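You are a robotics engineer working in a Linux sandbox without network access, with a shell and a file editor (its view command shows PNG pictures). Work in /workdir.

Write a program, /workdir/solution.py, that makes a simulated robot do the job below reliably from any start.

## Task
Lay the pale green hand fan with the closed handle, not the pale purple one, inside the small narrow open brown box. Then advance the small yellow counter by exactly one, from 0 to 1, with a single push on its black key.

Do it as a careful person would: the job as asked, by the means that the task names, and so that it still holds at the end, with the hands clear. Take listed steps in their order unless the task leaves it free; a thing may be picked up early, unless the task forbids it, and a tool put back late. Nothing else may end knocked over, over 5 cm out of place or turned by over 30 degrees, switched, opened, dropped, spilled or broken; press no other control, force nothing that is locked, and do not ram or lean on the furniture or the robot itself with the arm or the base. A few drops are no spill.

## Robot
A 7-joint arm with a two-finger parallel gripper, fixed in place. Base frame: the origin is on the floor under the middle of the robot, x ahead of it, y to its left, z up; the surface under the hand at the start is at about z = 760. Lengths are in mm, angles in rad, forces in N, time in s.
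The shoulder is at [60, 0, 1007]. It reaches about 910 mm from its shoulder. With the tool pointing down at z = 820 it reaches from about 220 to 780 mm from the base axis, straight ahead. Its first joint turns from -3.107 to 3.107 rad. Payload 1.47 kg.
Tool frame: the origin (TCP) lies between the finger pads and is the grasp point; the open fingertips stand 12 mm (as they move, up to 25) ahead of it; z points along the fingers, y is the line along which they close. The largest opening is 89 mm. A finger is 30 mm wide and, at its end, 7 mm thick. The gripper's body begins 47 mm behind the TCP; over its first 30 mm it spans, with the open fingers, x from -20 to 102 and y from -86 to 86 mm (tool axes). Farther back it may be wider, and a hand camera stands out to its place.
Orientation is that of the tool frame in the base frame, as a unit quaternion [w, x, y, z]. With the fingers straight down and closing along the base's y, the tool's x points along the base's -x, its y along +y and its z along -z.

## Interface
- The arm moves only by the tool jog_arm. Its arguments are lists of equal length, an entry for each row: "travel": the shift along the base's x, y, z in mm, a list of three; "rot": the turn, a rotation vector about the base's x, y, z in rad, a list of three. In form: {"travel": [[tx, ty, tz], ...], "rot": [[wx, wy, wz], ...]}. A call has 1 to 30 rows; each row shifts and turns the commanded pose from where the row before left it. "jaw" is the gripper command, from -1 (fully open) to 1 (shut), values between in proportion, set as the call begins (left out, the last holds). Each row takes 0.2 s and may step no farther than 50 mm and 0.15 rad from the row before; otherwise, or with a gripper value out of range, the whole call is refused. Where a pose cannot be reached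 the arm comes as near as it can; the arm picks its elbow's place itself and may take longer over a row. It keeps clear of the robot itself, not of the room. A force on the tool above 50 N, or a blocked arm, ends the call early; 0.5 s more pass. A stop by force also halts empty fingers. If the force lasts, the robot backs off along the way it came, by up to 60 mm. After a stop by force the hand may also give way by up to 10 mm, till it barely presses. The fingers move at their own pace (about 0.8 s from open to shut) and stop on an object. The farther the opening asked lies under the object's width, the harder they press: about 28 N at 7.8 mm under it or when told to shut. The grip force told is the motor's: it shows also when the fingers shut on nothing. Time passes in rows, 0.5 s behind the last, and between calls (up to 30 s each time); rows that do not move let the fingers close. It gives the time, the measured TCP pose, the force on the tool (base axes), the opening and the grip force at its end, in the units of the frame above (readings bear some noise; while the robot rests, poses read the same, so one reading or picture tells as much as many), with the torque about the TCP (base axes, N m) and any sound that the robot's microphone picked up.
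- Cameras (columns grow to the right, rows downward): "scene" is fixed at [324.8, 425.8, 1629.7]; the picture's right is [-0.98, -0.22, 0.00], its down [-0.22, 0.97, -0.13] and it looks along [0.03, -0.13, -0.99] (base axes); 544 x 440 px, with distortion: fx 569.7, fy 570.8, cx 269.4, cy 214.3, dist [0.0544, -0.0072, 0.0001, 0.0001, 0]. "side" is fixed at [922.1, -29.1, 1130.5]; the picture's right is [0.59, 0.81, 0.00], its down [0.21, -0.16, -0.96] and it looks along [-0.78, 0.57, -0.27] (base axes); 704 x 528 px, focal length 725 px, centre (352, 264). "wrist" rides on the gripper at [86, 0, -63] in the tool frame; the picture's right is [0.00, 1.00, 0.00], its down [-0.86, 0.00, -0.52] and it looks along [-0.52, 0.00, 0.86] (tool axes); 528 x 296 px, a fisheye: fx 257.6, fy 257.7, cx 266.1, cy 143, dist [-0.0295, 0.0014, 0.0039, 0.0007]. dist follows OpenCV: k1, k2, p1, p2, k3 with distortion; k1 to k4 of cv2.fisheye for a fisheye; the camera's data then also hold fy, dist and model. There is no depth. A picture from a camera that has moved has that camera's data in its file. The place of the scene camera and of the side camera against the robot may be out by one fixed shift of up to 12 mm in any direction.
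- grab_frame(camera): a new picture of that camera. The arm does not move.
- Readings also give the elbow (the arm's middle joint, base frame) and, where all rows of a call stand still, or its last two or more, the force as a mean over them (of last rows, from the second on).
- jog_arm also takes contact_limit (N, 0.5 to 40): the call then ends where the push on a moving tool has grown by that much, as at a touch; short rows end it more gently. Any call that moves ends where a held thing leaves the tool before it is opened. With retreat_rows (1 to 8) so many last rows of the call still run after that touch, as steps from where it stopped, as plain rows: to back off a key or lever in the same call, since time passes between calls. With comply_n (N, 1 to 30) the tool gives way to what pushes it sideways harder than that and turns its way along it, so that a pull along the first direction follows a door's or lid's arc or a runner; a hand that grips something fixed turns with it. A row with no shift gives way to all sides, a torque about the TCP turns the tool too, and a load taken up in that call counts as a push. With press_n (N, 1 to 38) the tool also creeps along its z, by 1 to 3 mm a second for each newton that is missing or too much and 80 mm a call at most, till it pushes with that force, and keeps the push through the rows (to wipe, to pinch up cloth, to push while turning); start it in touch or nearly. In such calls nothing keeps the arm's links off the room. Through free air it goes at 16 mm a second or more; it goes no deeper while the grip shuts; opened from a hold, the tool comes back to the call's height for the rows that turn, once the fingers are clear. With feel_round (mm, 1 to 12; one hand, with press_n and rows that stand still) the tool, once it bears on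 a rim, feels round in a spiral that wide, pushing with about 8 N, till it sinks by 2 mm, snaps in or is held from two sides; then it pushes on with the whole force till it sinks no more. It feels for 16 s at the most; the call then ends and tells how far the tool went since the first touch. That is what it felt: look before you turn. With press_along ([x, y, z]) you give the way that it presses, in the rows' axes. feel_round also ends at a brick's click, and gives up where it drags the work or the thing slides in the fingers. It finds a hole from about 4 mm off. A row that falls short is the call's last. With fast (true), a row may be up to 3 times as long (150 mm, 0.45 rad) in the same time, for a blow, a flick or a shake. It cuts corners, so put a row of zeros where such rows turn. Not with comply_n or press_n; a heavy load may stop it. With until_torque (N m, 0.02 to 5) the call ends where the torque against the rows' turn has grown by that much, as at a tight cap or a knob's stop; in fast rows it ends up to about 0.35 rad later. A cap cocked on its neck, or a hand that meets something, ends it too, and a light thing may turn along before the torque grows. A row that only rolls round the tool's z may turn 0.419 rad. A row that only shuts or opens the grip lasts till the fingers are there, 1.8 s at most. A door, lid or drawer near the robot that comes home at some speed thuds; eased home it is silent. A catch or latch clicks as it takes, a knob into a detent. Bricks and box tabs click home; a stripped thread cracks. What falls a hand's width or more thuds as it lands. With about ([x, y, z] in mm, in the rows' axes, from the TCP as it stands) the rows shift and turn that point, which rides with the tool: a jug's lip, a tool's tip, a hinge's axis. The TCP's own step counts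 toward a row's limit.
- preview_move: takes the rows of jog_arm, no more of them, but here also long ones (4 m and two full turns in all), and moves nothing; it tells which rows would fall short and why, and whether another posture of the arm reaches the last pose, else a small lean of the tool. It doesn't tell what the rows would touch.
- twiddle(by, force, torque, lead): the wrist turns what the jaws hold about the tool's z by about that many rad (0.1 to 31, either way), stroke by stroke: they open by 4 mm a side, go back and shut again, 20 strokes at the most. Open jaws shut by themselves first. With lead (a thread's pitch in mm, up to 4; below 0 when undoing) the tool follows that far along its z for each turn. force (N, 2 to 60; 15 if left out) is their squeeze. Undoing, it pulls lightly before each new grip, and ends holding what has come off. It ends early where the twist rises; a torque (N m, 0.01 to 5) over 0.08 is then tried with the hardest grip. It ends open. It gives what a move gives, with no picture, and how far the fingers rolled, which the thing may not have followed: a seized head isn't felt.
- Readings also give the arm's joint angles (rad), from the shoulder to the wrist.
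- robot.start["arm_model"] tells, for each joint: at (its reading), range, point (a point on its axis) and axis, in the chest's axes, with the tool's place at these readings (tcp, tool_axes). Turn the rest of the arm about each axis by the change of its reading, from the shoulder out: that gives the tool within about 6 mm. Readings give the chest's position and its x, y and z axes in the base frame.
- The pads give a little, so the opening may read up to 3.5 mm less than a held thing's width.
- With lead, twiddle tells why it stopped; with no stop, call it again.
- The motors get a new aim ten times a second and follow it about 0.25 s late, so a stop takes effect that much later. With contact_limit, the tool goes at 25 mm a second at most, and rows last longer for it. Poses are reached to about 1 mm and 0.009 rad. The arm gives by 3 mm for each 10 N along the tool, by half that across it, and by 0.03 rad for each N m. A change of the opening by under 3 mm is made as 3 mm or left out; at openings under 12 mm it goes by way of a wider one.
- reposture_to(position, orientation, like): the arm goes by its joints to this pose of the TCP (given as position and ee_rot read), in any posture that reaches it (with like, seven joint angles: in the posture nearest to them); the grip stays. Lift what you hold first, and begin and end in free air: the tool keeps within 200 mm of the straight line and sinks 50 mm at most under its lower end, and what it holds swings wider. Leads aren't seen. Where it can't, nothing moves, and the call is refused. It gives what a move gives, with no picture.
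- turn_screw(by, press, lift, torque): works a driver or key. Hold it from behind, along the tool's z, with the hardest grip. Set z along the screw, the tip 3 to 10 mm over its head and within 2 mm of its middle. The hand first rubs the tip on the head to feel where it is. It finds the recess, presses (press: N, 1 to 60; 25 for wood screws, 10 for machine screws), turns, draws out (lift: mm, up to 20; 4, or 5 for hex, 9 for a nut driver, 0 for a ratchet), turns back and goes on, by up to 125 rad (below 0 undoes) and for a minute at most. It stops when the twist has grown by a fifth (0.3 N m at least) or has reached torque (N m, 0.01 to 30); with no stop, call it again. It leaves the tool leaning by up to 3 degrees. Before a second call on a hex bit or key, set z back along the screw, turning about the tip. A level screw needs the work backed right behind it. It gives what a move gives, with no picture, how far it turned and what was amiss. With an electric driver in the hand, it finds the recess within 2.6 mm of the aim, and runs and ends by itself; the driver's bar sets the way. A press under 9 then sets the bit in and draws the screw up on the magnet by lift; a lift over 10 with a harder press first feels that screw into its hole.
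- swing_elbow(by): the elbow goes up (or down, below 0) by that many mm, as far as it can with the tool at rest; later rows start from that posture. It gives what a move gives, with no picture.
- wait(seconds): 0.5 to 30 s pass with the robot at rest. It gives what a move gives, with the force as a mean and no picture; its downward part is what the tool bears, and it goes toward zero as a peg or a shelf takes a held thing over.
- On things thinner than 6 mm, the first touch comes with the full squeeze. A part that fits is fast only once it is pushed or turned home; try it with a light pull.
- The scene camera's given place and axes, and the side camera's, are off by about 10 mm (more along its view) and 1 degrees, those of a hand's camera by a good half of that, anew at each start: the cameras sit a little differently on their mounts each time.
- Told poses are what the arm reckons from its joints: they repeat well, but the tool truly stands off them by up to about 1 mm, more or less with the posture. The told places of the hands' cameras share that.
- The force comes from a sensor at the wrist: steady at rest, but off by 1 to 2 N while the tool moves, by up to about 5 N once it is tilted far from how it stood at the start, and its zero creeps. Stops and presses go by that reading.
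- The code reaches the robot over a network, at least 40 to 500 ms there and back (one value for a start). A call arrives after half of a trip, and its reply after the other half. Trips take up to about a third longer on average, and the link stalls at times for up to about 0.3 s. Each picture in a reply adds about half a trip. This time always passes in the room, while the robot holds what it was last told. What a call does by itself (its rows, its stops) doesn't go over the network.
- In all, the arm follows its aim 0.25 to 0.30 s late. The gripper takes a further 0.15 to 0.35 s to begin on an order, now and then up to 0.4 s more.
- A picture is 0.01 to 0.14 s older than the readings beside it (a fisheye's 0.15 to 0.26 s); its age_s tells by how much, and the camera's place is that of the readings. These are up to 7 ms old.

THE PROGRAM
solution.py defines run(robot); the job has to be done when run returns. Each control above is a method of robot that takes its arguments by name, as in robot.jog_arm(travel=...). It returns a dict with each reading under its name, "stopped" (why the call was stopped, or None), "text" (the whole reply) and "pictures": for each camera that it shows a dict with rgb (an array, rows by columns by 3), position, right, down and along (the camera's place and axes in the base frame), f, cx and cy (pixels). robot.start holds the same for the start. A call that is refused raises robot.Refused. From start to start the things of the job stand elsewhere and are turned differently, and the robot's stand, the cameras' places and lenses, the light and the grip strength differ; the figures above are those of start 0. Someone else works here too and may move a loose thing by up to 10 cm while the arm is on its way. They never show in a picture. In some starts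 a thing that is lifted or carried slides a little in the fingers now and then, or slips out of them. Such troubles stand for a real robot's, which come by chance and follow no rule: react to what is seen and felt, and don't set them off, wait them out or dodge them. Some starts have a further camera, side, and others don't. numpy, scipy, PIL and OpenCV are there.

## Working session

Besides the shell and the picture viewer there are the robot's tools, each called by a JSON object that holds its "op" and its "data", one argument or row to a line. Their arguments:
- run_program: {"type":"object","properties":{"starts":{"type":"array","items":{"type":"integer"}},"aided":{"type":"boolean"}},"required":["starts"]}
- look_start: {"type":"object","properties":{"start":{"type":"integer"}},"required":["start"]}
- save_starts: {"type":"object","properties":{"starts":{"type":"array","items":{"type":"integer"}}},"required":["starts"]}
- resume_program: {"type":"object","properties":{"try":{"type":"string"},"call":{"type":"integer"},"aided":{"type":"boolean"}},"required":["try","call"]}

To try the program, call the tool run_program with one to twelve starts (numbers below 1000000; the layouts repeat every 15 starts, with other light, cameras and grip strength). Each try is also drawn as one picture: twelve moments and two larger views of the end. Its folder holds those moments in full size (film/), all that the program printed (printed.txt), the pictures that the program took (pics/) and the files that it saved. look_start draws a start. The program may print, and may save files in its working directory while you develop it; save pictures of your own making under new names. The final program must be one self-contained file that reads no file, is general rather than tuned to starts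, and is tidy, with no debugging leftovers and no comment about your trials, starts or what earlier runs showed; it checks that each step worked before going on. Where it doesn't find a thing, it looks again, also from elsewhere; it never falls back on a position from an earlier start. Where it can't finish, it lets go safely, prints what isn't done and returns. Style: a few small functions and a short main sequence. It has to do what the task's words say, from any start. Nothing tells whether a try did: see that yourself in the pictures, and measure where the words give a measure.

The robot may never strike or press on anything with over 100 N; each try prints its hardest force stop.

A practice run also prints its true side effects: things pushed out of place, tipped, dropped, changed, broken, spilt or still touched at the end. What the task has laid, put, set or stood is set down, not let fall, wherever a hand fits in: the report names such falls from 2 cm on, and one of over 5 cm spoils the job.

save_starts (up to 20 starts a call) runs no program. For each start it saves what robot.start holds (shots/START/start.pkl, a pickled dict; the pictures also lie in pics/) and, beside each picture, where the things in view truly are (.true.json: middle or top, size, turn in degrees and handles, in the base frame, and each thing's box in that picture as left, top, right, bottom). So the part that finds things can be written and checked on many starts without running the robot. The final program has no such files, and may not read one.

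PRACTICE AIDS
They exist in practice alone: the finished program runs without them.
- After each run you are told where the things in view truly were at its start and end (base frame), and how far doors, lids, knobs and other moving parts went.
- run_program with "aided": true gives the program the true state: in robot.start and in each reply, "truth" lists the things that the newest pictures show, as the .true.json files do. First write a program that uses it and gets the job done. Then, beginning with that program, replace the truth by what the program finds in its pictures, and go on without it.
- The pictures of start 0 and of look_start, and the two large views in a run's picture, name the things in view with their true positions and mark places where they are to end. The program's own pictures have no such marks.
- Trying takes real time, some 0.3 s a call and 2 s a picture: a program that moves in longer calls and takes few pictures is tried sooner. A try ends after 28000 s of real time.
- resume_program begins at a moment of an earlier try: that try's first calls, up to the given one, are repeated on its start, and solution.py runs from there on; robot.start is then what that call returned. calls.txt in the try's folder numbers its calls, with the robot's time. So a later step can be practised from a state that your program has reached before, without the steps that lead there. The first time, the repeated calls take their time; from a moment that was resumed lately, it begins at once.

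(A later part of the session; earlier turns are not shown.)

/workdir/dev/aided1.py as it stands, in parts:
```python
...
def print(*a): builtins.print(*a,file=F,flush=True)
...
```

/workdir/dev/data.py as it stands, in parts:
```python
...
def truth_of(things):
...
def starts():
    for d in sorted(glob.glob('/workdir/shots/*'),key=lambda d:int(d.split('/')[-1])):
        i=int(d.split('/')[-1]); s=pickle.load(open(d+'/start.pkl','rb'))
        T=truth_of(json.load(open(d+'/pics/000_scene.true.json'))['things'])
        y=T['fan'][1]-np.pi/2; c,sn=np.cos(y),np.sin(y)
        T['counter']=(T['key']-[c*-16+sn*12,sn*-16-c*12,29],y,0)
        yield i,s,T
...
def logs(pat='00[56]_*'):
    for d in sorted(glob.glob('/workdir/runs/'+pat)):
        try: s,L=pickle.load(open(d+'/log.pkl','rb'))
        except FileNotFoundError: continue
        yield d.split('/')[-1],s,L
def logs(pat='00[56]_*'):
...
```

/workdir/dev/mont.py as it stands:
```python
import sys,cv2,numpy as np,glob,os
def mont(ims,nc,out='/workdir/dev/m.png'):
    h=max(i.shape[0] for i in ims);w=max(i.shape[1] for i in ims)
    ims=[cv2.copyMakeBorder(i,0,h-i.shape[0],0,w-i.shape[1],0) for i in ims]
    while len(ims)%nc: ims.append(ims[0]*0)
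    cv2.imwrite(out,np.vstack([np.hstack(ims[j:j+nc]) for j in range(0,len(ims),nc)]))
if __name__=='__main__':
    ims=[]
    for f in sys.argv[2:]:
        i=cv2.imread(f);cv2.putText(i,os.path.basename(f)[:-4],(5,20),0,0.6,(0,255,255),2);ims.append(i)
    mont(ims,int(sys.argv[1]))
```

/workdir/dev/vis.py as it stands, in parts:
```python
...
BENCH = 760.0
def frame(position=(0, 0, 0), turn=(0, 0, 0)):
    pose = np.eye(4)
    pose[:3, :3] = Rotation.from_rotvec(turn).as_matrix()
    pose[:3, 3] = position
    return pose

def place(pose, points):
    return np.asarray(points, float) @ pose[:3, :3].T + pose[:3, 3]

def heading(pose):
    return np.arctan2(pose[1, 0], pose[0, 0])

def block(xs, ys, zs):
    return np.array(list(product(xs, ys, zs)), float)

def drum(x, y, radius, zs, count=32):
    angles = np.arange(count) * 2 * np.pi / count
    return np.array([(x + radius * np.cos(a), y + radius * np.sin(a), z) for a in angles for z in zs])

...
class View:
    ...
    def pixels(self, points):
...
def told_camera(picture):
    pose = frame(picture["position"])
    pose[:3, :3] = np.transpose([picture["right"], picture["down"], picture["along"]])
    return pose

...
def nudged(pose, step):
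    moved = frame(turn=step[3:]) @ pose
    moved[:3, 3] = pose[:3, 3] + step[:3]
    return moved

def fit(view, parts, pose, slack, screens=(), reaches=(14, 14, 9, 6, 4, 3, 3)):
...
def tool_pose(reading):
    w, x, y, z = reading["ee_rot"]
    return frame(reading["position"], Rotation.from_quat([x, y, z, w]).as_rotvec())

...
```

View /workdir/dev/m.png

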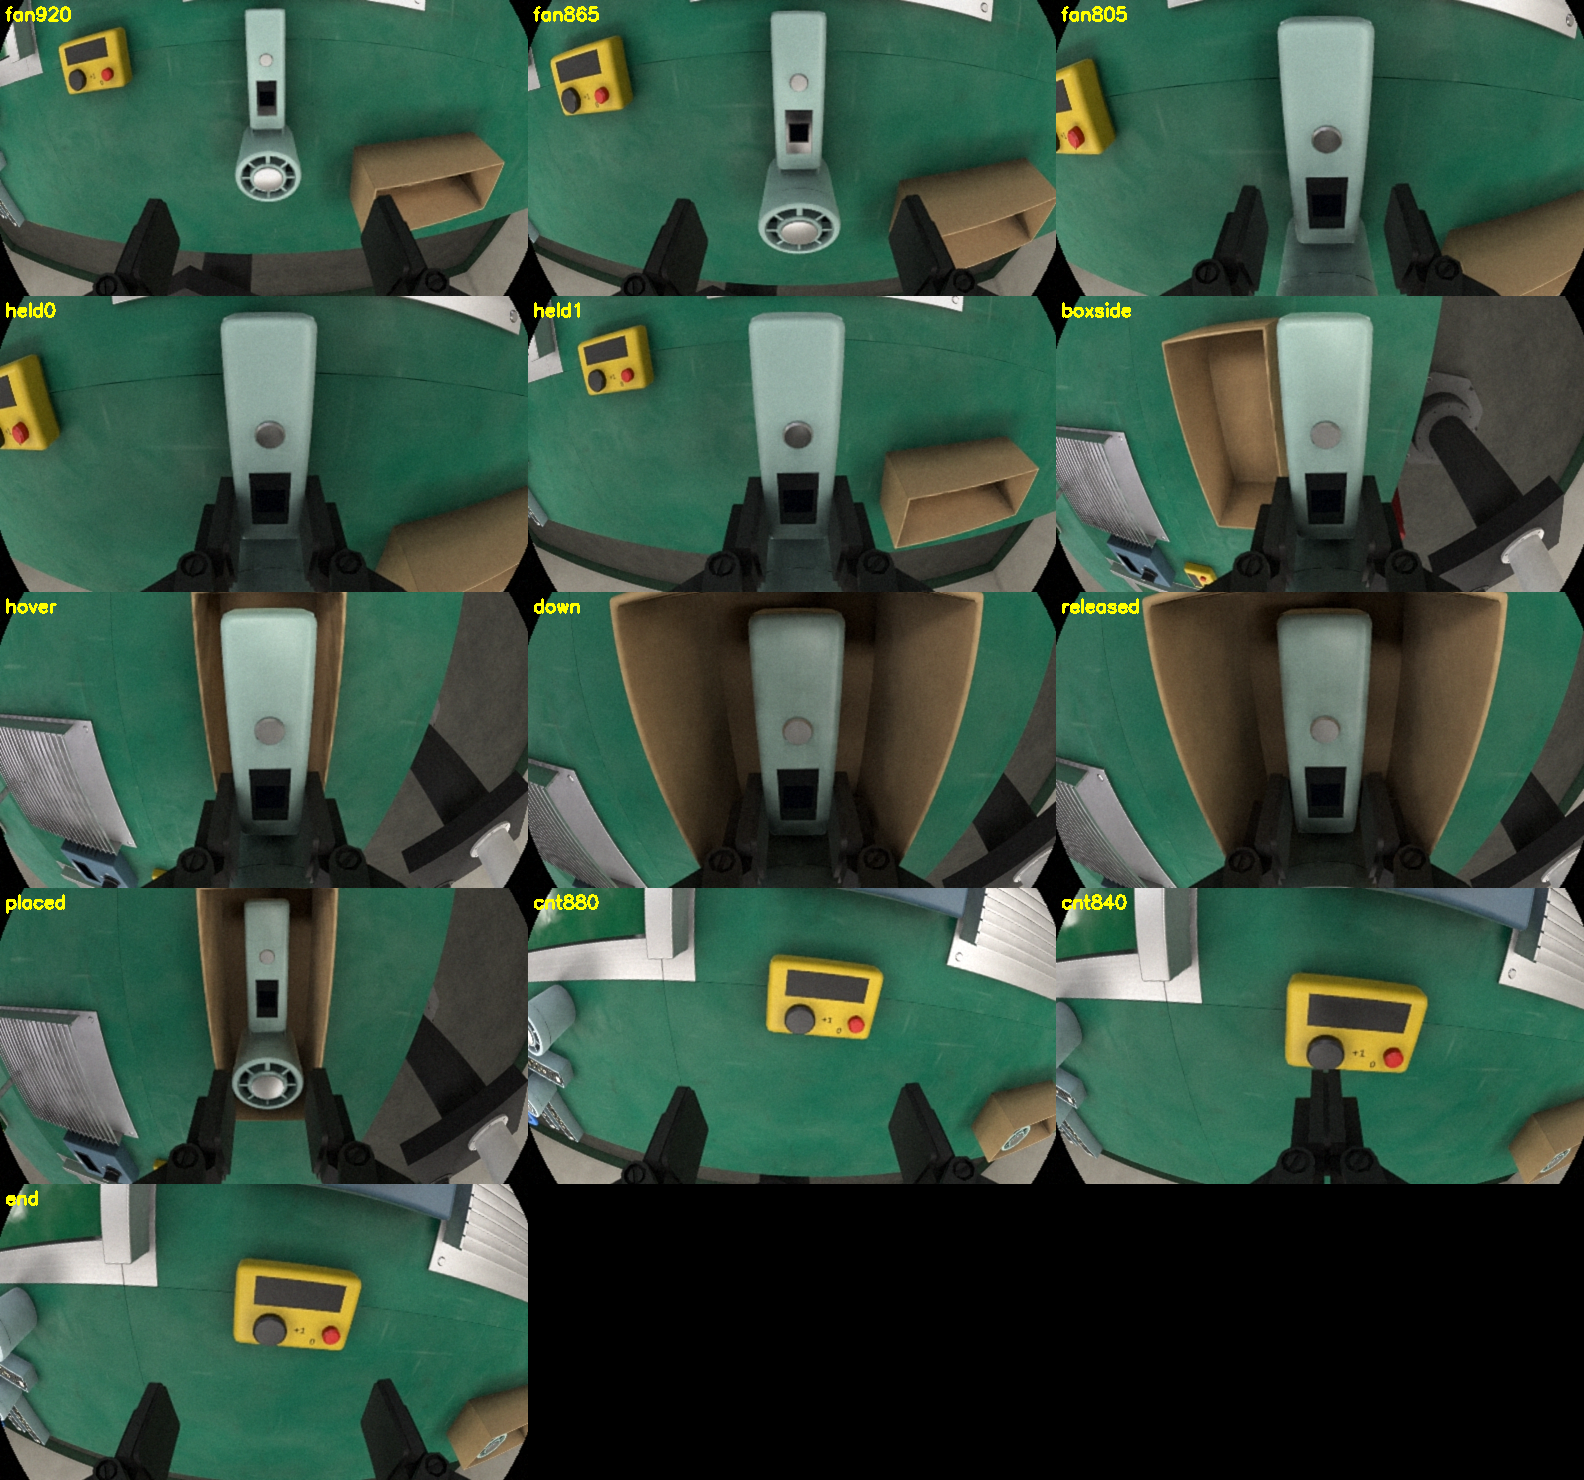

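```bash
cd /workdir/dev; cat > t2.py <<'EOF'
from data import logs,truth_of
from vis import *; from draw import overlay; from mont import mont
import sys
np.set_printoptions(precision=1,suppress=True,linewidth=200)
def fingers(opening):
    tip = -29.2 + np.sqrt(55 ** 2 - (opening / 2 - 8.9) ** 2)
    return [np.vstack([block((-15, 15), side * (np.array([0.5, 7]) + opening / 2), (tip - 1,)),
                       block((-11, 11), side * (np.array([0.5, 7]) + opening / 2), (tip,)),
                       block((-15, 15), side * (np.array([0.5, 9]) + opening / 2), (tip - 40,))]) for side in (-1, 1)]
FAN = [("pale", 1, np.vstack([drum(-50, 0, 26, (0,)),drum(-50, 0, 27.3, (61,))])), ("pale", 1, block((-30, 77.7), (-15, 15), (0, 31.5)))]
BOX = [("brown", 1, block((-87.7, 87.7), (-36.8, 36.8), (0, 69)))]
COUNTER = [("yellow", 1, np.vstack([block((-40, 40), (-24, 24), (1, 18.5)),block((-36, 36), (-28, 28), (1, 18.5))])), ("yellow", -1, drum(-16, -12, 10.2, (22, 27))),
           ("red", 1, drum(25, -12, 6, (22, 26)))]
M=dict(fan=FAN,box=BOX,counter=COUNTER)
res={}
rng=np.random.default_rng(0)
for n,s,L in logs():
    # calibrate
    pics=[(s['pictures']['wrist'],s)]+[(g['pictures']['wrist'],st) for tag,c,g,st in L if tag=='fan920']
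    cal=[]
    for pic,st in pics:
        v=View(pic);T=tool_pose(st)
        P,q=fit(v,[('black',1,f) for f in fingers(st['opening'])],T,[6,6,6,.008,.008,.008],reaches=(25,20,14,9,6,4,3,3))
        cal.append((q,np.linalg.inv(P)@v.camera, np.linalg.inv(T)@P))
    print(n,[(round(q,2),D[:3,3],np.degrees(Rotation.from_matrix(D[:3,:3]).as_rotvec())) for q,K,D in cal])
    K=cal[1][1]
    for tag,c,g,st in L:
        if c!='wrist': continue
        for o in {'fan920':['fan','counter'],'fan865':['fan'],'cnt880':['counter'],'cnt840':['counter'],'boxside':['box'],'hover':['box'],'placed':['box','fan']}.get(tag,[]):
            T=tool_pose(st); v=View(g['pictures'][c],T@K); tr=truth_of(g['truth'])
            if o not in tr: continue
            scr=[place(T,f) for f in fingers(st['opening'])]
            if o=='box': scr+=[place(frame(tr['fan'][0],[0,0,tr['fan'][1]]),p[2]) for p in FAN]
            P0=frame(tr[o][0],[0,0,tr[o][1]])
            P,q=fit(v,M[o],nudged(P0,np.r_[rng.normal(0,2,2),0,0,0,rng.normal(0,.03)]),[20,20,float(sys.argv[1]),1e-3,1e-3,.3],scr)
            d=T[:3,:3].T@(P[:3,3]-P0[:3,3])
            res.setdefault((tag,o),[]).append(np.r_[d,np.degrees(heading(np.linalg.inv(P0)@P)),q*100])
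for k,v in res.items():
    v=np.array(v); print(k,'mean',v.mean(0),'sd',v.std(0),'max',abs(v[:,:4]).max(0),'minq',v[:,4].min().round())
EOF
python t2.py 0.01; python t2.py 3 | tail -9
```

```text
005_start1 [(np.float64(0.85), array([ 0. ,  1.6, -2.2]), array([ 0.3,  0.1, -0.4])), (np.float64(0.81), array([-0.5,  1.9, -2.1]), array([ 0.3, -0. , -0.3]))]
005_start2 [(np.float64(0.86), array([ 3.1,  0.8, -4.2]), array([-0.3,  0.1,  0.2])), (np.float64(0.81), array([ 2.6,  1.2, -3.9]), array([-0.4,  0.1,  0.2]))]
005_start3 [(np.float64(0.85), array([ 0.5,  0.9, -5.4]), array([ 0.1,  0.1, -0. ])), (np.float64(0.83), array([ 0.9,  0.4, -5.5]), array([ 0., -0., -0.]))]
005_start4 [(np.float64(0.81), array([-2.3,  1.3, -5. ]), array([-0.2,  0. ,  0.1])), (np.float64(0.82), array([-3. ,  0.6, -4.2]), array([-0.1, -0. , -0.1]))]
005_start5 [(np.float64(0.62), array([-1.1,  1.5,  3.1]), array([-0.1,  0.1, -0. ])), (np.float64(0.75), array([-0.5,  1.5,  3.4]), array([-0.1, -0. ,  0. ]))]
005_start6 [(np.float64(0.66), array([ 7.4, -3.7,  1. ]), array([-0.1,  0. , -0.1])), (np.float64(0.76), array([ 7. , -2.6,  1.5]), array([ 0.2,  0.1, -0.1]))]
006_start10 [(np.float64(0.8), array([ 0.5, -3.3,  0.8]), array([ 0.1,  0.1, -0.1])), (np.float64(0.77), array([ 0.8, -3.5,  1.6]), array([ 0.3,  0.1, -0.1]))]
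006_start11 [(np.float64(0.83), array([-4.2, -3.3, -1.8]), array([ 0.4,  0. , -0.1])), (np.float64(0.83), array([-4.2, -3.8, -2.1]), array([ 0.3, -0. , -0.1]))]
006_start12 [(np.float64(0.74), array([-5. , -0.6,  6.1]), array([-0.2, -0. ,  0.2])), (np.float64(0.76), array([-5.2, -0.2,  6. ]), array([-0.3, -0.1,  0.2]))]
006_start13 [(np.float64(0.8), array([ 6.2,  1.3, -3.2]), array([ 0.1,  0.1, -0.1])), (np.float64(0.81), array([ 5.3,  1.6, -2.8]), array([ 0. ,  0.2, -0.1]))]
006_start15 [(np.float64(0.8), array([-1.1,  5.7,  2.4]), array([ 0.1,  0. , -0.1])), (np.float64(0.74), array([-1.7,  5.4,  2.9]), array([-0.1,  0. , -0.2]))]
006_start16 [(np.float64(0.79), array([ 4.4, -0.9, -0.4]), array([ 0.3,  0.1, -0.2])), (np.float64(0.79), array([ 4.1,  0.3, -0.1]), array([ 0.1,  0.1, -0.1]))]
006_start29 [(np.float64(0.73), array([ 2.3, -7.5, -2.5]), array([-0.2, -0. ,  0.3])), (np.float64(0.84), array([ 2.2, -7. , -1.2]), array([-0. ,  0. ,  0.2]))]
006_start7 [(np.float64(0.84), array([-0.7, -4.2, -0. ]), array([0.2, 0. , 0. ])), (np.float64(0.75), array([-0.7, -3.3, -0.2]), array([ 0.2,  0. , -0. ]))]
006_start8 [(np.float64(0.74), array([ 2.9, -1.8, -4.4]), array([-0.1,  0. ,  0. ])), (np.float64(0.82), array([ 2. , -1.8, -4.8]), array([ 0.2, -0. , -0.1]))]
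006_start9 [(np.float64(0.8), array([0.1, 0.5, 2.9]), array([-0.1,  0. ,  0.1])), (np.float64(0.77), array([-0.9,  1.2,  3.7]), array([-0.2, -0. ,  0.1]))]
('fan920', 'fan') mean [ 1.1  0.3 -0.   0.1 98.9] sd [1.1 0.7 0.  0.3 1.3] max [3.6 1.7 0.  0.6] minq 95.0
('fan920', 'counter') mean [ 0.3  0.3  0.   0.3 99.2] sd [1.1 1.3 0.  0.4 1.6] max [2.4 3.5 0.  1. ] minq 95.0
('fan865', 'fan') mean [ 1.1  0.1 -0.   0.1 97. ] sd [1.2 0.5 0.  0.3 3.1] max [4.  0.9 0.  0.5] minq 87.0
('boxside', 'box') mean [ 0.1  0.5 -0.   0.3 95.6] sd [0.9 1.4 0.  0.5 4.2] max [1.8 2.6 0.  1.5] minq 88.0
('hover', 'box') mean [ 0.4 -0.3  0.   0.1 87. ] sd [ 1.9  0.6  0.   0.5 14.4] max [5.1 1.5 0.2 0.9] minq 57.0
('placed', 'box') mean [ 1.8 -0.2  0.   0.2 98.2] sd [2.1 0.6 0.  0.4 5.1] max [5.3 1.4 0.1 1. ] minq 80.0
('placed', 'fan') mean [-0.  -0.1  0.   0.2 82.6] sd [ 1.6  0.8  0.   0.5 15.8] max [3.6 1.9 0.  1.1] minq 41.0
('cnt880', 'counter') mean [ 0.2  0.5  0.   0.5 93.5] sd [0.7 0.8 0.  0.4 3.1] max [2.1 2.2 0.  1.2] minq 82.0
('cnt840', 'counter') mean [-0.4  0.1  0.   0.4 90.4] sd [ 0.6  0.4  0.   0.3 10.2] max [1.3 0.8 0.  0.7] minq 69.0
('fan920', 'fan') mean [ 1.3  0.3  0.1  0.1 99.4] sd [1.3 0.7 1.2 0.3 1.1] max [3.7 1.7 3.2 0.6] minq 95.0
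('fan920', 'counter') mean [ -0.1  -1.4   2.4  -0.  100. ] sd [1.2 1.4 1.9 0.3 0. ] max [3.  4.4 5.2 0.5] minq 100.0
('fan865', 'fan') mean [ 0.5  0.1  0.9  0.1 98.6] sd [1.1 0.5 1.1 0.3 1. ] max [2.5 0.9 2.3 0.5] minq 96.0
('boxside', 'box') mean [-0.  -0.3  1.1  0.3 98.4] sd [0.9 1.  1.7 0.5 2.1] max [1.7 2.3 3.7 1.5] minq 93.0
('hover', 'box') mean [ 0.5 -0.3  1.   0.1 98.3] sd [1.6 0.7 1.4 0.3 4. ] max [3.8 1.6 2.8 0.8] minq 85.0
('placed', 'box') mean [ 0.8 -0.1  0.9  0.2 99.4] sd [2.4 0.6 1.  0.4 1.4] max [5.1 1.4 2.7 0.8] minq 96.0
('placed', 'fan') mean [-1.6 -0.1  2.4  0.1 91.6] sd [1.2 0.9 1.3 0.4 7.5] max [4.  1.9 4.8 0.9] minq 77.0
('cnt880', 'counter') mean [-0.4  0.6  1.9  0.4 94.7] sd [0.9 0.8 1.2 0.3 0.5] max [1.7 2.4 3.9 0.9] minq 94.0
('cnt840', 'counter') mean [-1.1  0.1  1.9  0.5 98.9] sd [0.7 0.5 0.8 0.2 1.7] max [2.1 0.9 3.1 1. ] minq 94.0
```

```bash
cd /workdir/dev; python -c "
from data import *
from mont import mont
ims=[]
for i,s,T in starts():
    if i in (2,3,5,7,11,14,19,23,27):
        im=np.ascontiguousarray(s['pictures']['scene']['rgb'][...,::-1]); cv2.putText(im,str(i),(5,20),0,.6,(0,255,255),2); ims.append(im)
    if i<15: print(i,{k:(np.round(v[0][:2]).tolist(),round(np.degrees(v[1]))) for k,v in T.items() if k!='key'},s['position'],list(s['pictures']))
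mont(ims,3)
"
```

```text
0 {'fan': ([530.0, 389.0], 45), 'box': ([370.0, 407.0], 215), 'counter': ([445.0, 544.0], -45)} [282.9, 413.9, 1018.5] ['scene', 'wrist', 'side']
1 {'fan': ([601.0, 389.0], 45), 'box': ([669.0, 198.0], 141), 'counter': ([516.0, 545.0], -45)} [246.2, 367.3, 1066.1] ['scene', 'wrist', 'side']
2 {'fan': ([566.0, 354.0], 45), 'box': ([695.0, 7.0], 46), 'counter': ([481.0, 509.0], -45)} [405.3, 258.8, 1074.4] ['scene', 'wrist', 'side']
3 {'fan': ([601.0, 389.0], 45), 'box': ([474.0, 298.0], 128), 'counter': ([516.0, 545.0], -45)} [246.9, 295.0, 1095.7] ['scene', 'wrist', 'side']
4 {'fan': ([530.0, 389.0], 45), 'box': ([546.0, 143.0], 6), 'counter': ([445.0, 544.0], -45)} [462.1, 29.9, 1037.0] ['scene', 'wrist', 'side']
5 {'fan': ([566.0, 354.0], 45), 'box': ([728.0, -38.0], 124), 'counter': ([481.0, 509.0], -45)} [360.0, 52.0, 1102.8] ['scene', 'wrist', 'side']
6 {'fan': ([530.0, 389.0], 45), 'box': ([545.0, 188.0], 263), 'counter': ([445.0, 544.0], -45)} [275.0, 297.3, 1042.2] ['scene', 'wrist', 'side']
7 {'fan': ([550.0, 150.0], 0), 'box': ([690.0, -79.0], 13), 'counter': ([600.0, 320.0], -90)} [408.2, 343.8, 1046.3] ['scene', 'wrist', 'side']
8 {'fan': ([495.0, 354.0], 45), 'box': ([718.0, 32.0], 13), 'counter': ([410.0, 509.0], -45)} [391.9, 54.6, 1048.0] ['scene', 'wrist', 'side']
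9 {'fan': ([495.0, 425.0], 45), 'box': ([667.0, 246.0], -35), 'counter': ([410.0, 580.0], -45)} [380.2, 263.9, 1064.9] ['scene', 'wrist', 'side']
10 {'fan': ([601.0, 389.0], 45), 'box': ([711.0, 220.0], -34), 'counter': ([516.0, 544.0], -45)} [472.8, 248.3, 1079.8] ['scene', 'wrist', 'side']
11 {'fan': ([566.0, 354.0], 45), 'box': ([737.0, 218.0], -65), 'counter': ([481.0, 509.0], -45)} [297.1, 429.0, 1073.4] ['scene', 'wrist', 'side']
12 {'fan': ([601.0, 389.0], 45), 'box': ([707.0, 75.0], 65), 'counter': ([516.0, 545.0], -45)} [205.4, 381.1, 1057.7] ['scene', 'wrist', 'side']
13 {'fan': ([495.0, 425.0], 45), 'box': ([631.0, 299.0], 174), 'counter': ([410.0, 580.0], -45)} [447.9, 291.1, 1015.6] ['scene', 'wrist', 'side']
14 {'fan': ([566.0, 425.0], 45), 'box': ([802.0, 112.0], 122), 'counter': ([481.0, 580.0], -45)} [432.3, -94.5, 1093.1] ['scene', 'wrist', 'side']
```

View /workdir/dev/m.png

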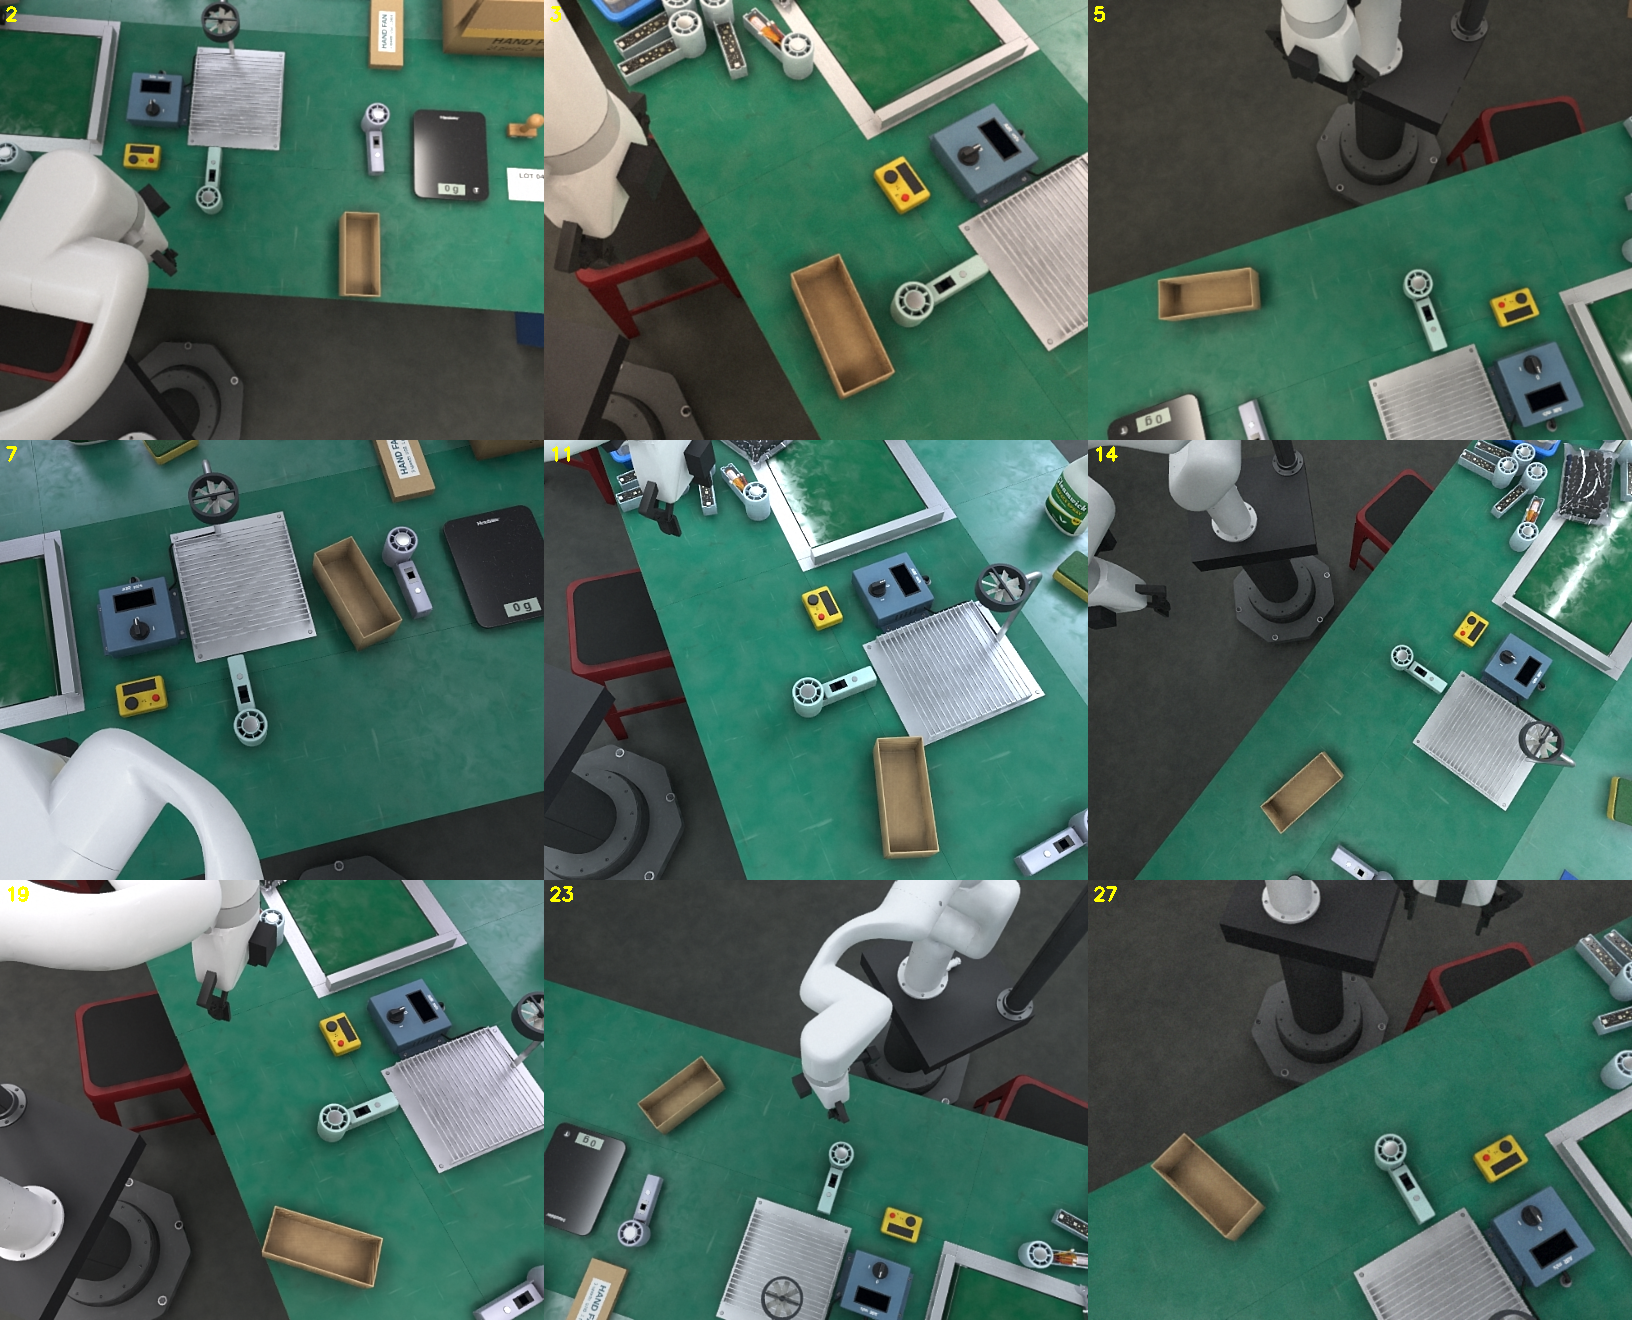

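```bash
cd /workdir/dev; python - <<'EOF'
s=open('vis.py').read()
i=s.index('def fingers'); 
s=s[:i]+'''def fingers(opening):
    tip = np.sqrt(55 ** 2 - (opening / 2 - 8.9) ** 2) - 29.2
    layers = ((11, 7, tip), (15, 7, tip - 1), (15, 9, tip - 40))
    return [np.vstack([block((-x, x), side * (opening / 2 + np.array([0.5, y])), (z,)) for x, y, z in layers])
            for side in (-1, 1)]

def tool_pose(reading):
    w, x, y, z = reading["ee_rot"]
    return frame(reading["position"], Rotation.from_quat([x, y, z, w]).as_rotvec())

FAN = [("pale", 1, np.vstack([drum(-50, 0, 26, (0,)),drum(-50, 0, 27.3, (61,))])), ("pale", 1, block((-30, 77.7), (-15, 15), (0, 31.5)))]
BOX = [("brown", 1, block((-87.7, 87.7), (-36.8, 36.8), (0, 69)))]
COUNTER = [("yellow", 1, np.vstack([block((-40, 40), (-24, 24), (1, 18.5)),block((-36, 36), (-28, 28), (1, 18.5))])), ("yellow", -1, drum(-16, -12, 10.2, (22, 27))),
           ("red", 1, drum(25, -12, 6, (22, 26)))]

CELL=4
def footprint(parts, yaw):
    mask = np.zeros((61, 61), np.uint8)
    for colour, sign, solid in parts:
        corners = place(frame(turn=(0, 0, yaw)), solid)[:, :2] / CELL + 30
        cv2.fillConvexPoly(mask, cv2.convexHull(np.round(corners * 16).astype(np.int32)), 1, shift=4)
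    ring = cv2.dilate(mask, cv2.getStructuringElement(cv2.MORPH_ELLIPSE, (7, 7))) - mask
    core = cv2.erode(mask, cv2.getStructuringElement(cv2.MORPH_CROSS, (3, 3)))
    return (core / core.sum() - ring / ring.sum()).astype(np.float32)

def candidates(view, parts, centre, radius, screens=(), count=6):
    span = np.arange(-radius - 120, radius + 121, CELL)
    x, y = np.meshgrid(centre[0] + span, centre[1] + span)
    height = min(solid[:, 2].max() for _, _, solid in parts)
    layers = [view.colour(parts[0][0], view.pixels(np.dstack([x, y, np.full(x.shape, BENCH + z)]))) for z in (0, height)]
    plan = np.nan_to_num(np.minimum(*layers), nan=0.2).astype(np.float32)
    yaws = np.radians(np.arange(0, 360, 10))
    scores = np.array([cv2.filter2D(plan, -1, footprint(parts, yaw)) for yaw in yaws])
    best = scores.max(0) * (np.hypot(x - centre[0], y - centre[1]) <= radius)
    for _ in range(count):
        i = np.unravel_index(best.argmax(), best.shape)
        if best[i] < 0.2:
            return
        yield best[i], frame((x[i], y[i], BENCH), (0, 0, yaws[scores[:, i[0], i[1]].argmax()]))
        best = best * (np.hypot(x - x[i], y - y[i]) > 50)
'''
open('vis.py','w').write(s)
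EOF
cat > t3.py <<'EOF'
from data import *
from vis import *
import time,pickle
from multiprocessing import Pool
cv2.setNumThreads(1)
np.set_printoptions(precision=2,suppress=True,linewidth=200)
def one(a):
    i,s,T=a; out=[]
    v=View(s['pictures']['scene'])
    l=np.log(cv2.GaussianBlur(v.picture['rgb'].astype(np.float32),(0,0),.6)+4); v.maps['a']=l[...,1]-(l[...,0]+l[...,2])/2; v.maps['b']=l[...,0]-l[...,2]; v.maps['g']=l[...,1]
    mat=(v.maps['a']>.3)&(v.maps['b']<-.15); m=[np.median(v.maps[k][mat]) for k in 'abg']
    for o,parts in dict(fan=FAN,box=BOX,counter=COUNTER).items():
        for rank,(sc,P0) in enumerate(candidates(v,parts,(60,0),950)):
            best=None
            for flip in ((0,np.pi) if o=='counter' else (0,)):
                P,q=fit(v,parts,P0@frame(turn=(0,0,flip)),[20,20,10,1e-3,1e-3,.3],reaches=(6,4,3,3))
                if best is None or q>best[1]: best=P,q
            P,q=best
            d=np.linalg.norm(P[:2,3]-T[o][0][:2]); dy=np.degrees((heading(P)-T[o][1]+np.pi)%(2*np.pi)-np.pi)
            if o=='box': dy=(dy+90)%180-90
            pts={'fan':block(np.arange(48,73,3),(-8,-4,0,4,8),(32,)),'box':block(np.arange(-75,76,10),np.arange(-25,26,10),(69,)),'counter':block((23,25,27),(-14,-12,-10),(26,))}[o]
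            px=v.pixels(place(P,pts))
            out.append((i,o,rank,sc,q,d,dy,P[:3,3],{k:v.colour(k,px) for k in v.maps},m))
    return out
t=time.time()
with Pool(2) as p: R=sum(p.map(one,list(starts())),[])
print(time.time()-t); pickle.dump(R,open('t3.pkl','wb'))
EOF
OMP_NUM_THREADS=1 python t3.py
cat > t3b.py <<'EOF'
import pickle,numpy as np
np.set_printoptions(precision=2,suppress=True,linewidth=200)
R=pickle.load(open('t3.pkl','rb'))
for o in('fan','box','counter'):
    tr=[r for r in R if r[1]==o and r[5]<40]; print(o,'found',len({r[0] for r in tr}),'missing',sorted(set(range(95))-{r[0] for r in tr}))
    A=np.array([[r[2],r[3],r[4],r[5],abs(r[6])] for r in tr]); print(' rank,score,q,d,dy\n',np.percentile(A,[0,5,50,95,100],axis=0))
    print(' worst',[(r[0],round(float(r[3]),2),round(float(r[4]),2),round(r[6])) for r in sorted(tr,key=lambda r:r[4])[:8]])
    fa=sorted([r for r in R if r[1]==o and r[5]>=40],key=lambda r:-r[4])
    print(' false',[(r[0],round(float(r[3]),2),round(float(r[4]),2),r[7][:2].round().tolist()) for r in fa[:12]])
EOF
python t3b.py
```

```text
49.44529700279236
fan found 95 missing []
 rank,score,q,d,dy
 [[ 0.    0.54  0.88  1.43  0.01]
 [ 0.    0.61  0.91  3.09  0.03]
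 [ 2.    0.68  1.   12.94  0.41]
 [ 5.    0.76  1.   28.73  1.08]
 [ 5.    0.77  1.   36.87  1.64]]
 worst [(62, 0.67, 0.88, 0), (21, 0.62, 0.9, -1), (3, 0.63, 0.9, -1), (34, 0.64, 0.9, 0), (2, 0.69, 0.9, -1), (92, 0.65, 0.91, 0), (19, 0.65, 0.91, -1), (91, 0.63, 0.91, 0)]
 false [(4, 0.72, 1.0, [838.0, 190.0]), (8, 0.7, 1.0, [871.0, 223.0]), (15, 0.69, 1.0, [849.0, 288.0]), (20, 0.61, 1.0, [907.0, 173.0]), (23, 0.56, 1.0, [869.0, 226.0]), (32, 0.52, 1.0, [899.0, 168.0]), (39, 0.69, 1.0, [920.0, 334.0]), (48, 0.74, 1.0, [905.0, 195.0]), (53, 0.63, 1.0, [895.0, 259.0]), (62, 0.67, 1.0, [895.0, 169.0]), (65, 0.58, 1.0, [913.0, 196.0]), (76, 0.64, 1.0, [171.0, 735.0])]
box found 95 missing []
 rank,score,q,d,dy
 [[ 0.    0.28  0.28  0.68  0.  ]
 [ 0.    0.51  0.44  4.58  0.02]
 [ 1.    0.57  0.65 20.87  0.35]
 [ 2.    0.96  1.   38.7   1.03]
 [ 3.    0.98  1.   39.84 89.01]]
 worst [(68, 0.28, 0.28, -89), (23, 0.49, 0.38, 1), (26, 0.55, 0.41, 0), (0, 0.41, 0.42, 0), (62, 0.54, 0.42, 1), (17, 0.54, 0.43, 0), (27, 0.56, 0.43, 1), (37, 0.53, 0.44, -1)]
 false [(29, 0.57, 0.65, [833.0, 85.0]), (27, 0.54, 0.61, [683.0, 40.0]), (6, 0.55, 0.59, [546.0, 139.0]), (68, 0.55, 0.57, [670.0, 3.0]), (8, 0.55, 0.56, [671.0, 21.0]), (71, 0.32, 0.55, [-372.0, 455.0]), (93, 0.58, 0.55, [510.0, 275.0]), (65, 0.55, 0.54, [706.0, 7.0]), (51, 0.54, 0.54, [569.0, 233.0]), (24, 0.49, 0.53, [711.0, 224.0]), (14, 0.28, 0.53, [854.0, 61.0]), (67, 0.54, 0.53, [745.0, -94.0])]
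counter found 95 missing []
 rank,score,q,d,dy
 [[ 0.    0.43  0.93  0.77  0.01]
 [ 0.    0.52  0.99  2.86  0.05]
 [ 0.    0.58  1.   13.74  0.48]
 [ 0.    0.64  1.   28.82  1.29]
 [ 0.    0.67  1.   37.6   1.96]]
 worst [(34, 0.46, 0.93, 0), (21, 0.54, 0.96, -1), (19, 0.48, 0.98, -1), (74, 0.53, 0.98, 1), (92, 0.53, 0.99, 1), (12, 0.59, 0.99, 0), (41, 0.54, 0.99, 0), (16, 0.51, 1.0, 0)]
 false []
```

```bash
cd /workdir/dev; cat > t3b.py <<'EOF'
import pickle,numpy as np,warnings
warnings.simplefilter('ignore')
np.set_printoptions(precision=2,suppress=True,linewidth=200)
R=pickle.load(open('t3.pkl','rb'))
for o in('fan','box','counter'):
    tr=[max([r for r in R if r[1]==o and r[5]<45 and r[0]==i],key=lambda r:r[4]) for i in range(95)]
    A=np.array([[r[2],r[3],r[4],r[5],abs(r[6])] for r in tr]); print(o,' rank,score,q,d,dy\n',np.percentile(A,[0,5,50,95,100],axis=0))
    print(' worst',[(r[0],round(float(r[3]),2),round(float(r[4]),2),round(r[6])) for r in sorted(tr,key=lambda r:r[4])[:8]])
    fa=sorted([r for r in R if r[1]==o and r[5]>=80 and r[4]>.45],key=lambda r:-r[4])
    if o=='fan':
        f=lambda r:[np.nanmedian(r[8]['a']),np.nanmedian(r[8]['b']),np.nanmedian(r[8]['g'])-r[9][2],np.nanmean(r[8]['pale']),np.nanstd(r[8]['g']),r[9][0],r[9][1],r[4]]
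        A=np.array([f(r) for r in tr]); print('true a,b,g,pale,sd,ma,mb,q\n',np.percentile(A,[0,5,50,95,100],axis=0))
        B=np.array([f(r) for r in fa]); pur=np.array([r[7][0]>650 and r[7][1]<400 for r in fa])&(B[:,-1]>.7)
        print('purple',pur.sum(),'\n',np.nanpercentile(B[pur],[0,5,50,95,100],axis=0))
        oth=~pur&(B[:,-1]>.6)
        for r,b in zip(np.array(fa,object)[oth],B[oth]):
            if b[0]>0.02: print(r[0],r[7][:2].round(),b)
    if o=='box':
        A=np.array([np.nanmean(r[8]['brown']) for r in tr]); print(np.percentile(A,[0,5,50,95,100]))
        print([(r[0],round(float(r[4]),2),r[7][:2].round().tolist(),round(float(np.nanmean(r[8]['brown'])),2)) for r in fa[:15]])
EOF
python t3b.py
```

```text
fan  rank,score,q,d,dy
 [[ 0.    0.54  0.88  1.43  0.01]
 [ 0.    0.61  0.91  3.09  0.03]
 [ 2.    0.68  1.   12.94  0.41]
 [ 5.    0.76  1.   28.73  1.08]
 [ 5.    0.77  1.   36.87  1.64]]
 worst [(62, 0.67, 0.88, 0), (21, 0.62, 0.9, -1), (3, 0.63, 0.9, -1), (34, 0.64, 0.9, 0), (2, 0.69, 0.9, -1), (92, 0.65, 0.91, 0), (19, 0.65, 0.91, -1), (91, 0.63, 0.91, 0)]
true a,b,g,pale,sd,ma,mb,q
 [[ 0.04 -0.23  0.54  1.    0.    0.47 -0.75  0.88]
 [ 0.07 -0.22  0.58  1.    0.    0.48 -0.69  0.91]
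 [ 0.09 -0.13  0.63  1.    0.01  0.51 -0.59  1.  ]
 [ 0.11 -0.02  0.67  1.    0.02  0.55 -0.46  1.  ]
 [ 0.12  0.03  0.7   1.    0.03  0.58 -0.41  1.  ]]
purple 22 
 [[-0.07 -0.15  0.34  1.    0.01  0.47 -0.69  0.75]
 [-0.06 -0.12  0.48  1.    0.01  0.49 -0.66  0.78]
 [-0.03 -0.05  0.59  1.    0.02  0.5  -0.56  1.  ]
 [-0.01  0.04  0.64  1.    0.03  0.55 -0.5   1.  ]
 [ 0.01  0.04  0.68  1.    0.04  0.55 -0.41  1.  ]]
78 [162. 744.] [ 0.04 -0.07 -0.4   0.93  0.27  0.56 -0.75  1.  ]
75 [ 87. 766.] [ 0.04  0.07 -0.62  0.68  0.35  0.49 -0.52  0.99]
87 [186. 742.] [ 0.06  0.06 -0.53  0.81  0.29  0.55 -0.61  0.93]
64 [ 88. 737.] [ 0.03  0.07 -0.54  0.77  0.26  0.53 -0.61  0.9 ]
43 [ 61. 756.] [ 0.03  0.06 -0.48  0.85  0.3   0.51 -0.56  0.89]
14 [132. 808.] [ 0.04 -0.   -0.5   0.83  0.22  0.52 -0.66  0.87]
89 [120. 743.] [ 0.02  0.03 -0.28  0.99  0.23  0.51 -0.59  0.86]
59 [566. 627.] [ 0.03 -0.46  0.03  1.    0.01  0.47 -0.65  0.78]
83 [ 402. -479.] [ 0.02  0.09  0.34  0.99  0.08  0.5  -0.41  0.78]
82 [ 995. -241.] [ 0.02  0.03  0.71  0.95  0.05  0.52 -0.56  0.68]
box  rank,score,q,d,dy
 [[ 0.    0.77  0.7   0.68  0.  ]
 [ 0.    0.85  0.98  3.09  0.04]
 [ 0.    0.92  1.   12.65  0.34]
 [ 0.    0.97  1.   28.5   1.03]
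 [ 0.    0.98  1.   34.15  1.29]]
 worst [(0, 0.77, 0.7, 0), (72, 0.85, 0.89, 0), (78, 0.9, 0.91, 0), (79, 0.79, 0.96, 0), (64, 0.92, 0.97, 0), (27, 0.91, 0.98, 1), (34, 0.91, 0.98, 0), (94, 0.89, 0.99, 1)]
[0.84 0.99 1.   1.   1.  ]
[(71, 0.55, [-372.0, 455.0], 0.48), (79, 0.52, [256.0, 232.0], 0.68), (29, 0.51, [857.0, 49.0], 0.56), (79, 0.49, [157.0, 329.0], 0.7), (73, 0.47, [536.0, 305.0], 0.5), (84, 0.47, [751.0, 257.0], 0.79), (68, 0.47, [655.0, -52.0], 0.46)]
counter  rank,score,q,d,dy
 [[ 0.    0.43  0.93  0.77  0.01]
 [ 0.    0.52  0.99  2.86  0.05]
 [ 0.    0.58  1.   13.74  0.48]
 [ 0.    0.64  1.   28.82  1.29]
 [ 0.    0.67  1.   37.6   1.96]]
 worst [(34, 0.46, 0.93, 0), (21, 0.54, 0.96, -1), (19, 0.48, 0.98, -1), (74, 0.53, 0.98, 1), (92, 0.53, 0.99, 1), (12, 0.59, 0.99, 0), (41, 0.54, 0.99, 0), (16, 0.51, 1.0, 0)]
```

```bash
cd /workdir/dev; cat > t4.py <<'EOF'
from data import *
from vis import *; from mont import mont
np.set_printoptions(precision=2,suppress=True,linewidth=200)
S=set()
for i,s,T in starts():
    p=s['pictures']['wrist']; K=np.linalg.inv(tool_pose(s))@told_camera(p)
    S.add((tuple(np.round(s['chest position'])+0.),tuple(np.round(K[:3,3])+0.),p['rgb'].shape,p['f'],p.get('model'),s['pictures']['scene'].get('model'),len(s['pictures']['scene'].get('dist',[])),round(s['opening'])))
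for x in S: print(x)
print(s['arm_model'])
ims=[]
for n,s,L in list(logs())[:8]:
    for tag,c,g,st in L:
        if c!='wrist': continue
        v=View(g['pictures'][c]);T=tool_pose(st)
        if tag=='fan920':
            P,q=fit(v,[('black',1,f) for f in fingers(st['opening'])],T,[6,6,6,.008,.008,.008],reaches=(25,20,14,9,6,4,3,3)); K=np.linalg.inv(P)@v.camera
        if tag in('held1','fan865'):
            v.camera=T@K; tr=truth_of(g['truth']); F=frame(tr['fan'][0],[0,0,tr['fan'][1]])
            x,y=np.meshgrid(np.arange(-40,85,.2),np.arange(-20,20,.2))
            m=v.pixels(place(F,np.dstack([x,y,x*0+34]))).astype(np.float32)
            im=np.ascontiguousarray(cv2.remap(v.picture['rgb'],m[...,0],m[...,1],cv2.INTER_LINEAR)[...,::-1])
            for u in range(-40,85,10): cv2.line(im,((u+40)*5,0),((u+40)*5,12 if u else 30),(0,255,255),1)
            for u in range(-20,20,5): cv2.line(im,(0,(u+20)*5),(12,(u+20)*5),(0,255,255),1)
            ims.append(im)
mont(ims[:12],2)
EOF
python t4.py
```

```text
((np.float64(0.0), np.float64(0.0), np.float64(1007.0)), (np.float64(86.0), np.float64(1.0), np.float64(-64.0)), (296, 528, 3), 257.6, 'fisheye', 'radial', 5, 89)
((np.float64(0.0), np.float64(0.0), np.float64(1007.0)), (np.float64(87.0), np.float64(0.0), np.float64(-64.0)), (296, 528, 3), 257.6, 'fisheye', 'radial', 5, 89)
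((np.float64(0.0), np.float64(0.0), np.float64(1007.0)), (np.float64(90.0), np.float64(0.0), np.float64(-62.0)), (296, 528, 3), 257.6, 'fisheye', 'radial', 5, 89)
((np.float64(0.0), np.float64(0.0), np.float64(1007.0)), (np.float64(86.0), np.float64(-1.0), np.float64(-64.0)), (296, 528, 3), 257.6, 'fisheye', 'radial', 5, 89)
((np.float64(0.0), np.float64(0.0), np.float64(1007.0)), (np.float64(86.0), np.float64(0.0), np.float64(-64.0)), (296, 528, 3), 257.6, 'fisheye', 'radial', 5, 89)
{'at': [0.85399, 0.05864, 0.01798, 1.59488, -0.00105, 1.48807, -2.2698], 'range': [[-3.05433, 3.05433], [-2.02458, 2.05949], [-3.05433, 3.05433], [-0.05236, 3.15905], [-3.05433, 3.05433], [-1.65806, 3.10669], [-3.05433, 3.05433]], 'point': [[60.0, 0.0, 0.0], [60.0, 0.0, 0.0], [71.3, 13.0, 292.5], [105.0, 53.1, 289.4], [328.8, 319.3, 338.3], [328.8, 319.3, 338.3], [377.7, 377.5, 241.3]], 'axis': [[0.0, 0.0, 1.0], [-0.7539, 0.657, 0.0], [0.0385, 0.0442, 0.9983], [-0.7656, 0.6434, 0.0011], [0.6411, 0.763, -0.0827], [-0.7656, 0.6433, 0.0], [0.0, 0.0, -1.0]], 'slides': [False, False, False, False, False, False, False], 'tcp': [377.7, 377.4, 91.5], 'tool_axes': [[-1.0, -0.0002, 0.0], [-0.0002, 1.0, 0.0], [0.0, 0.0, -1.0]]}
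```

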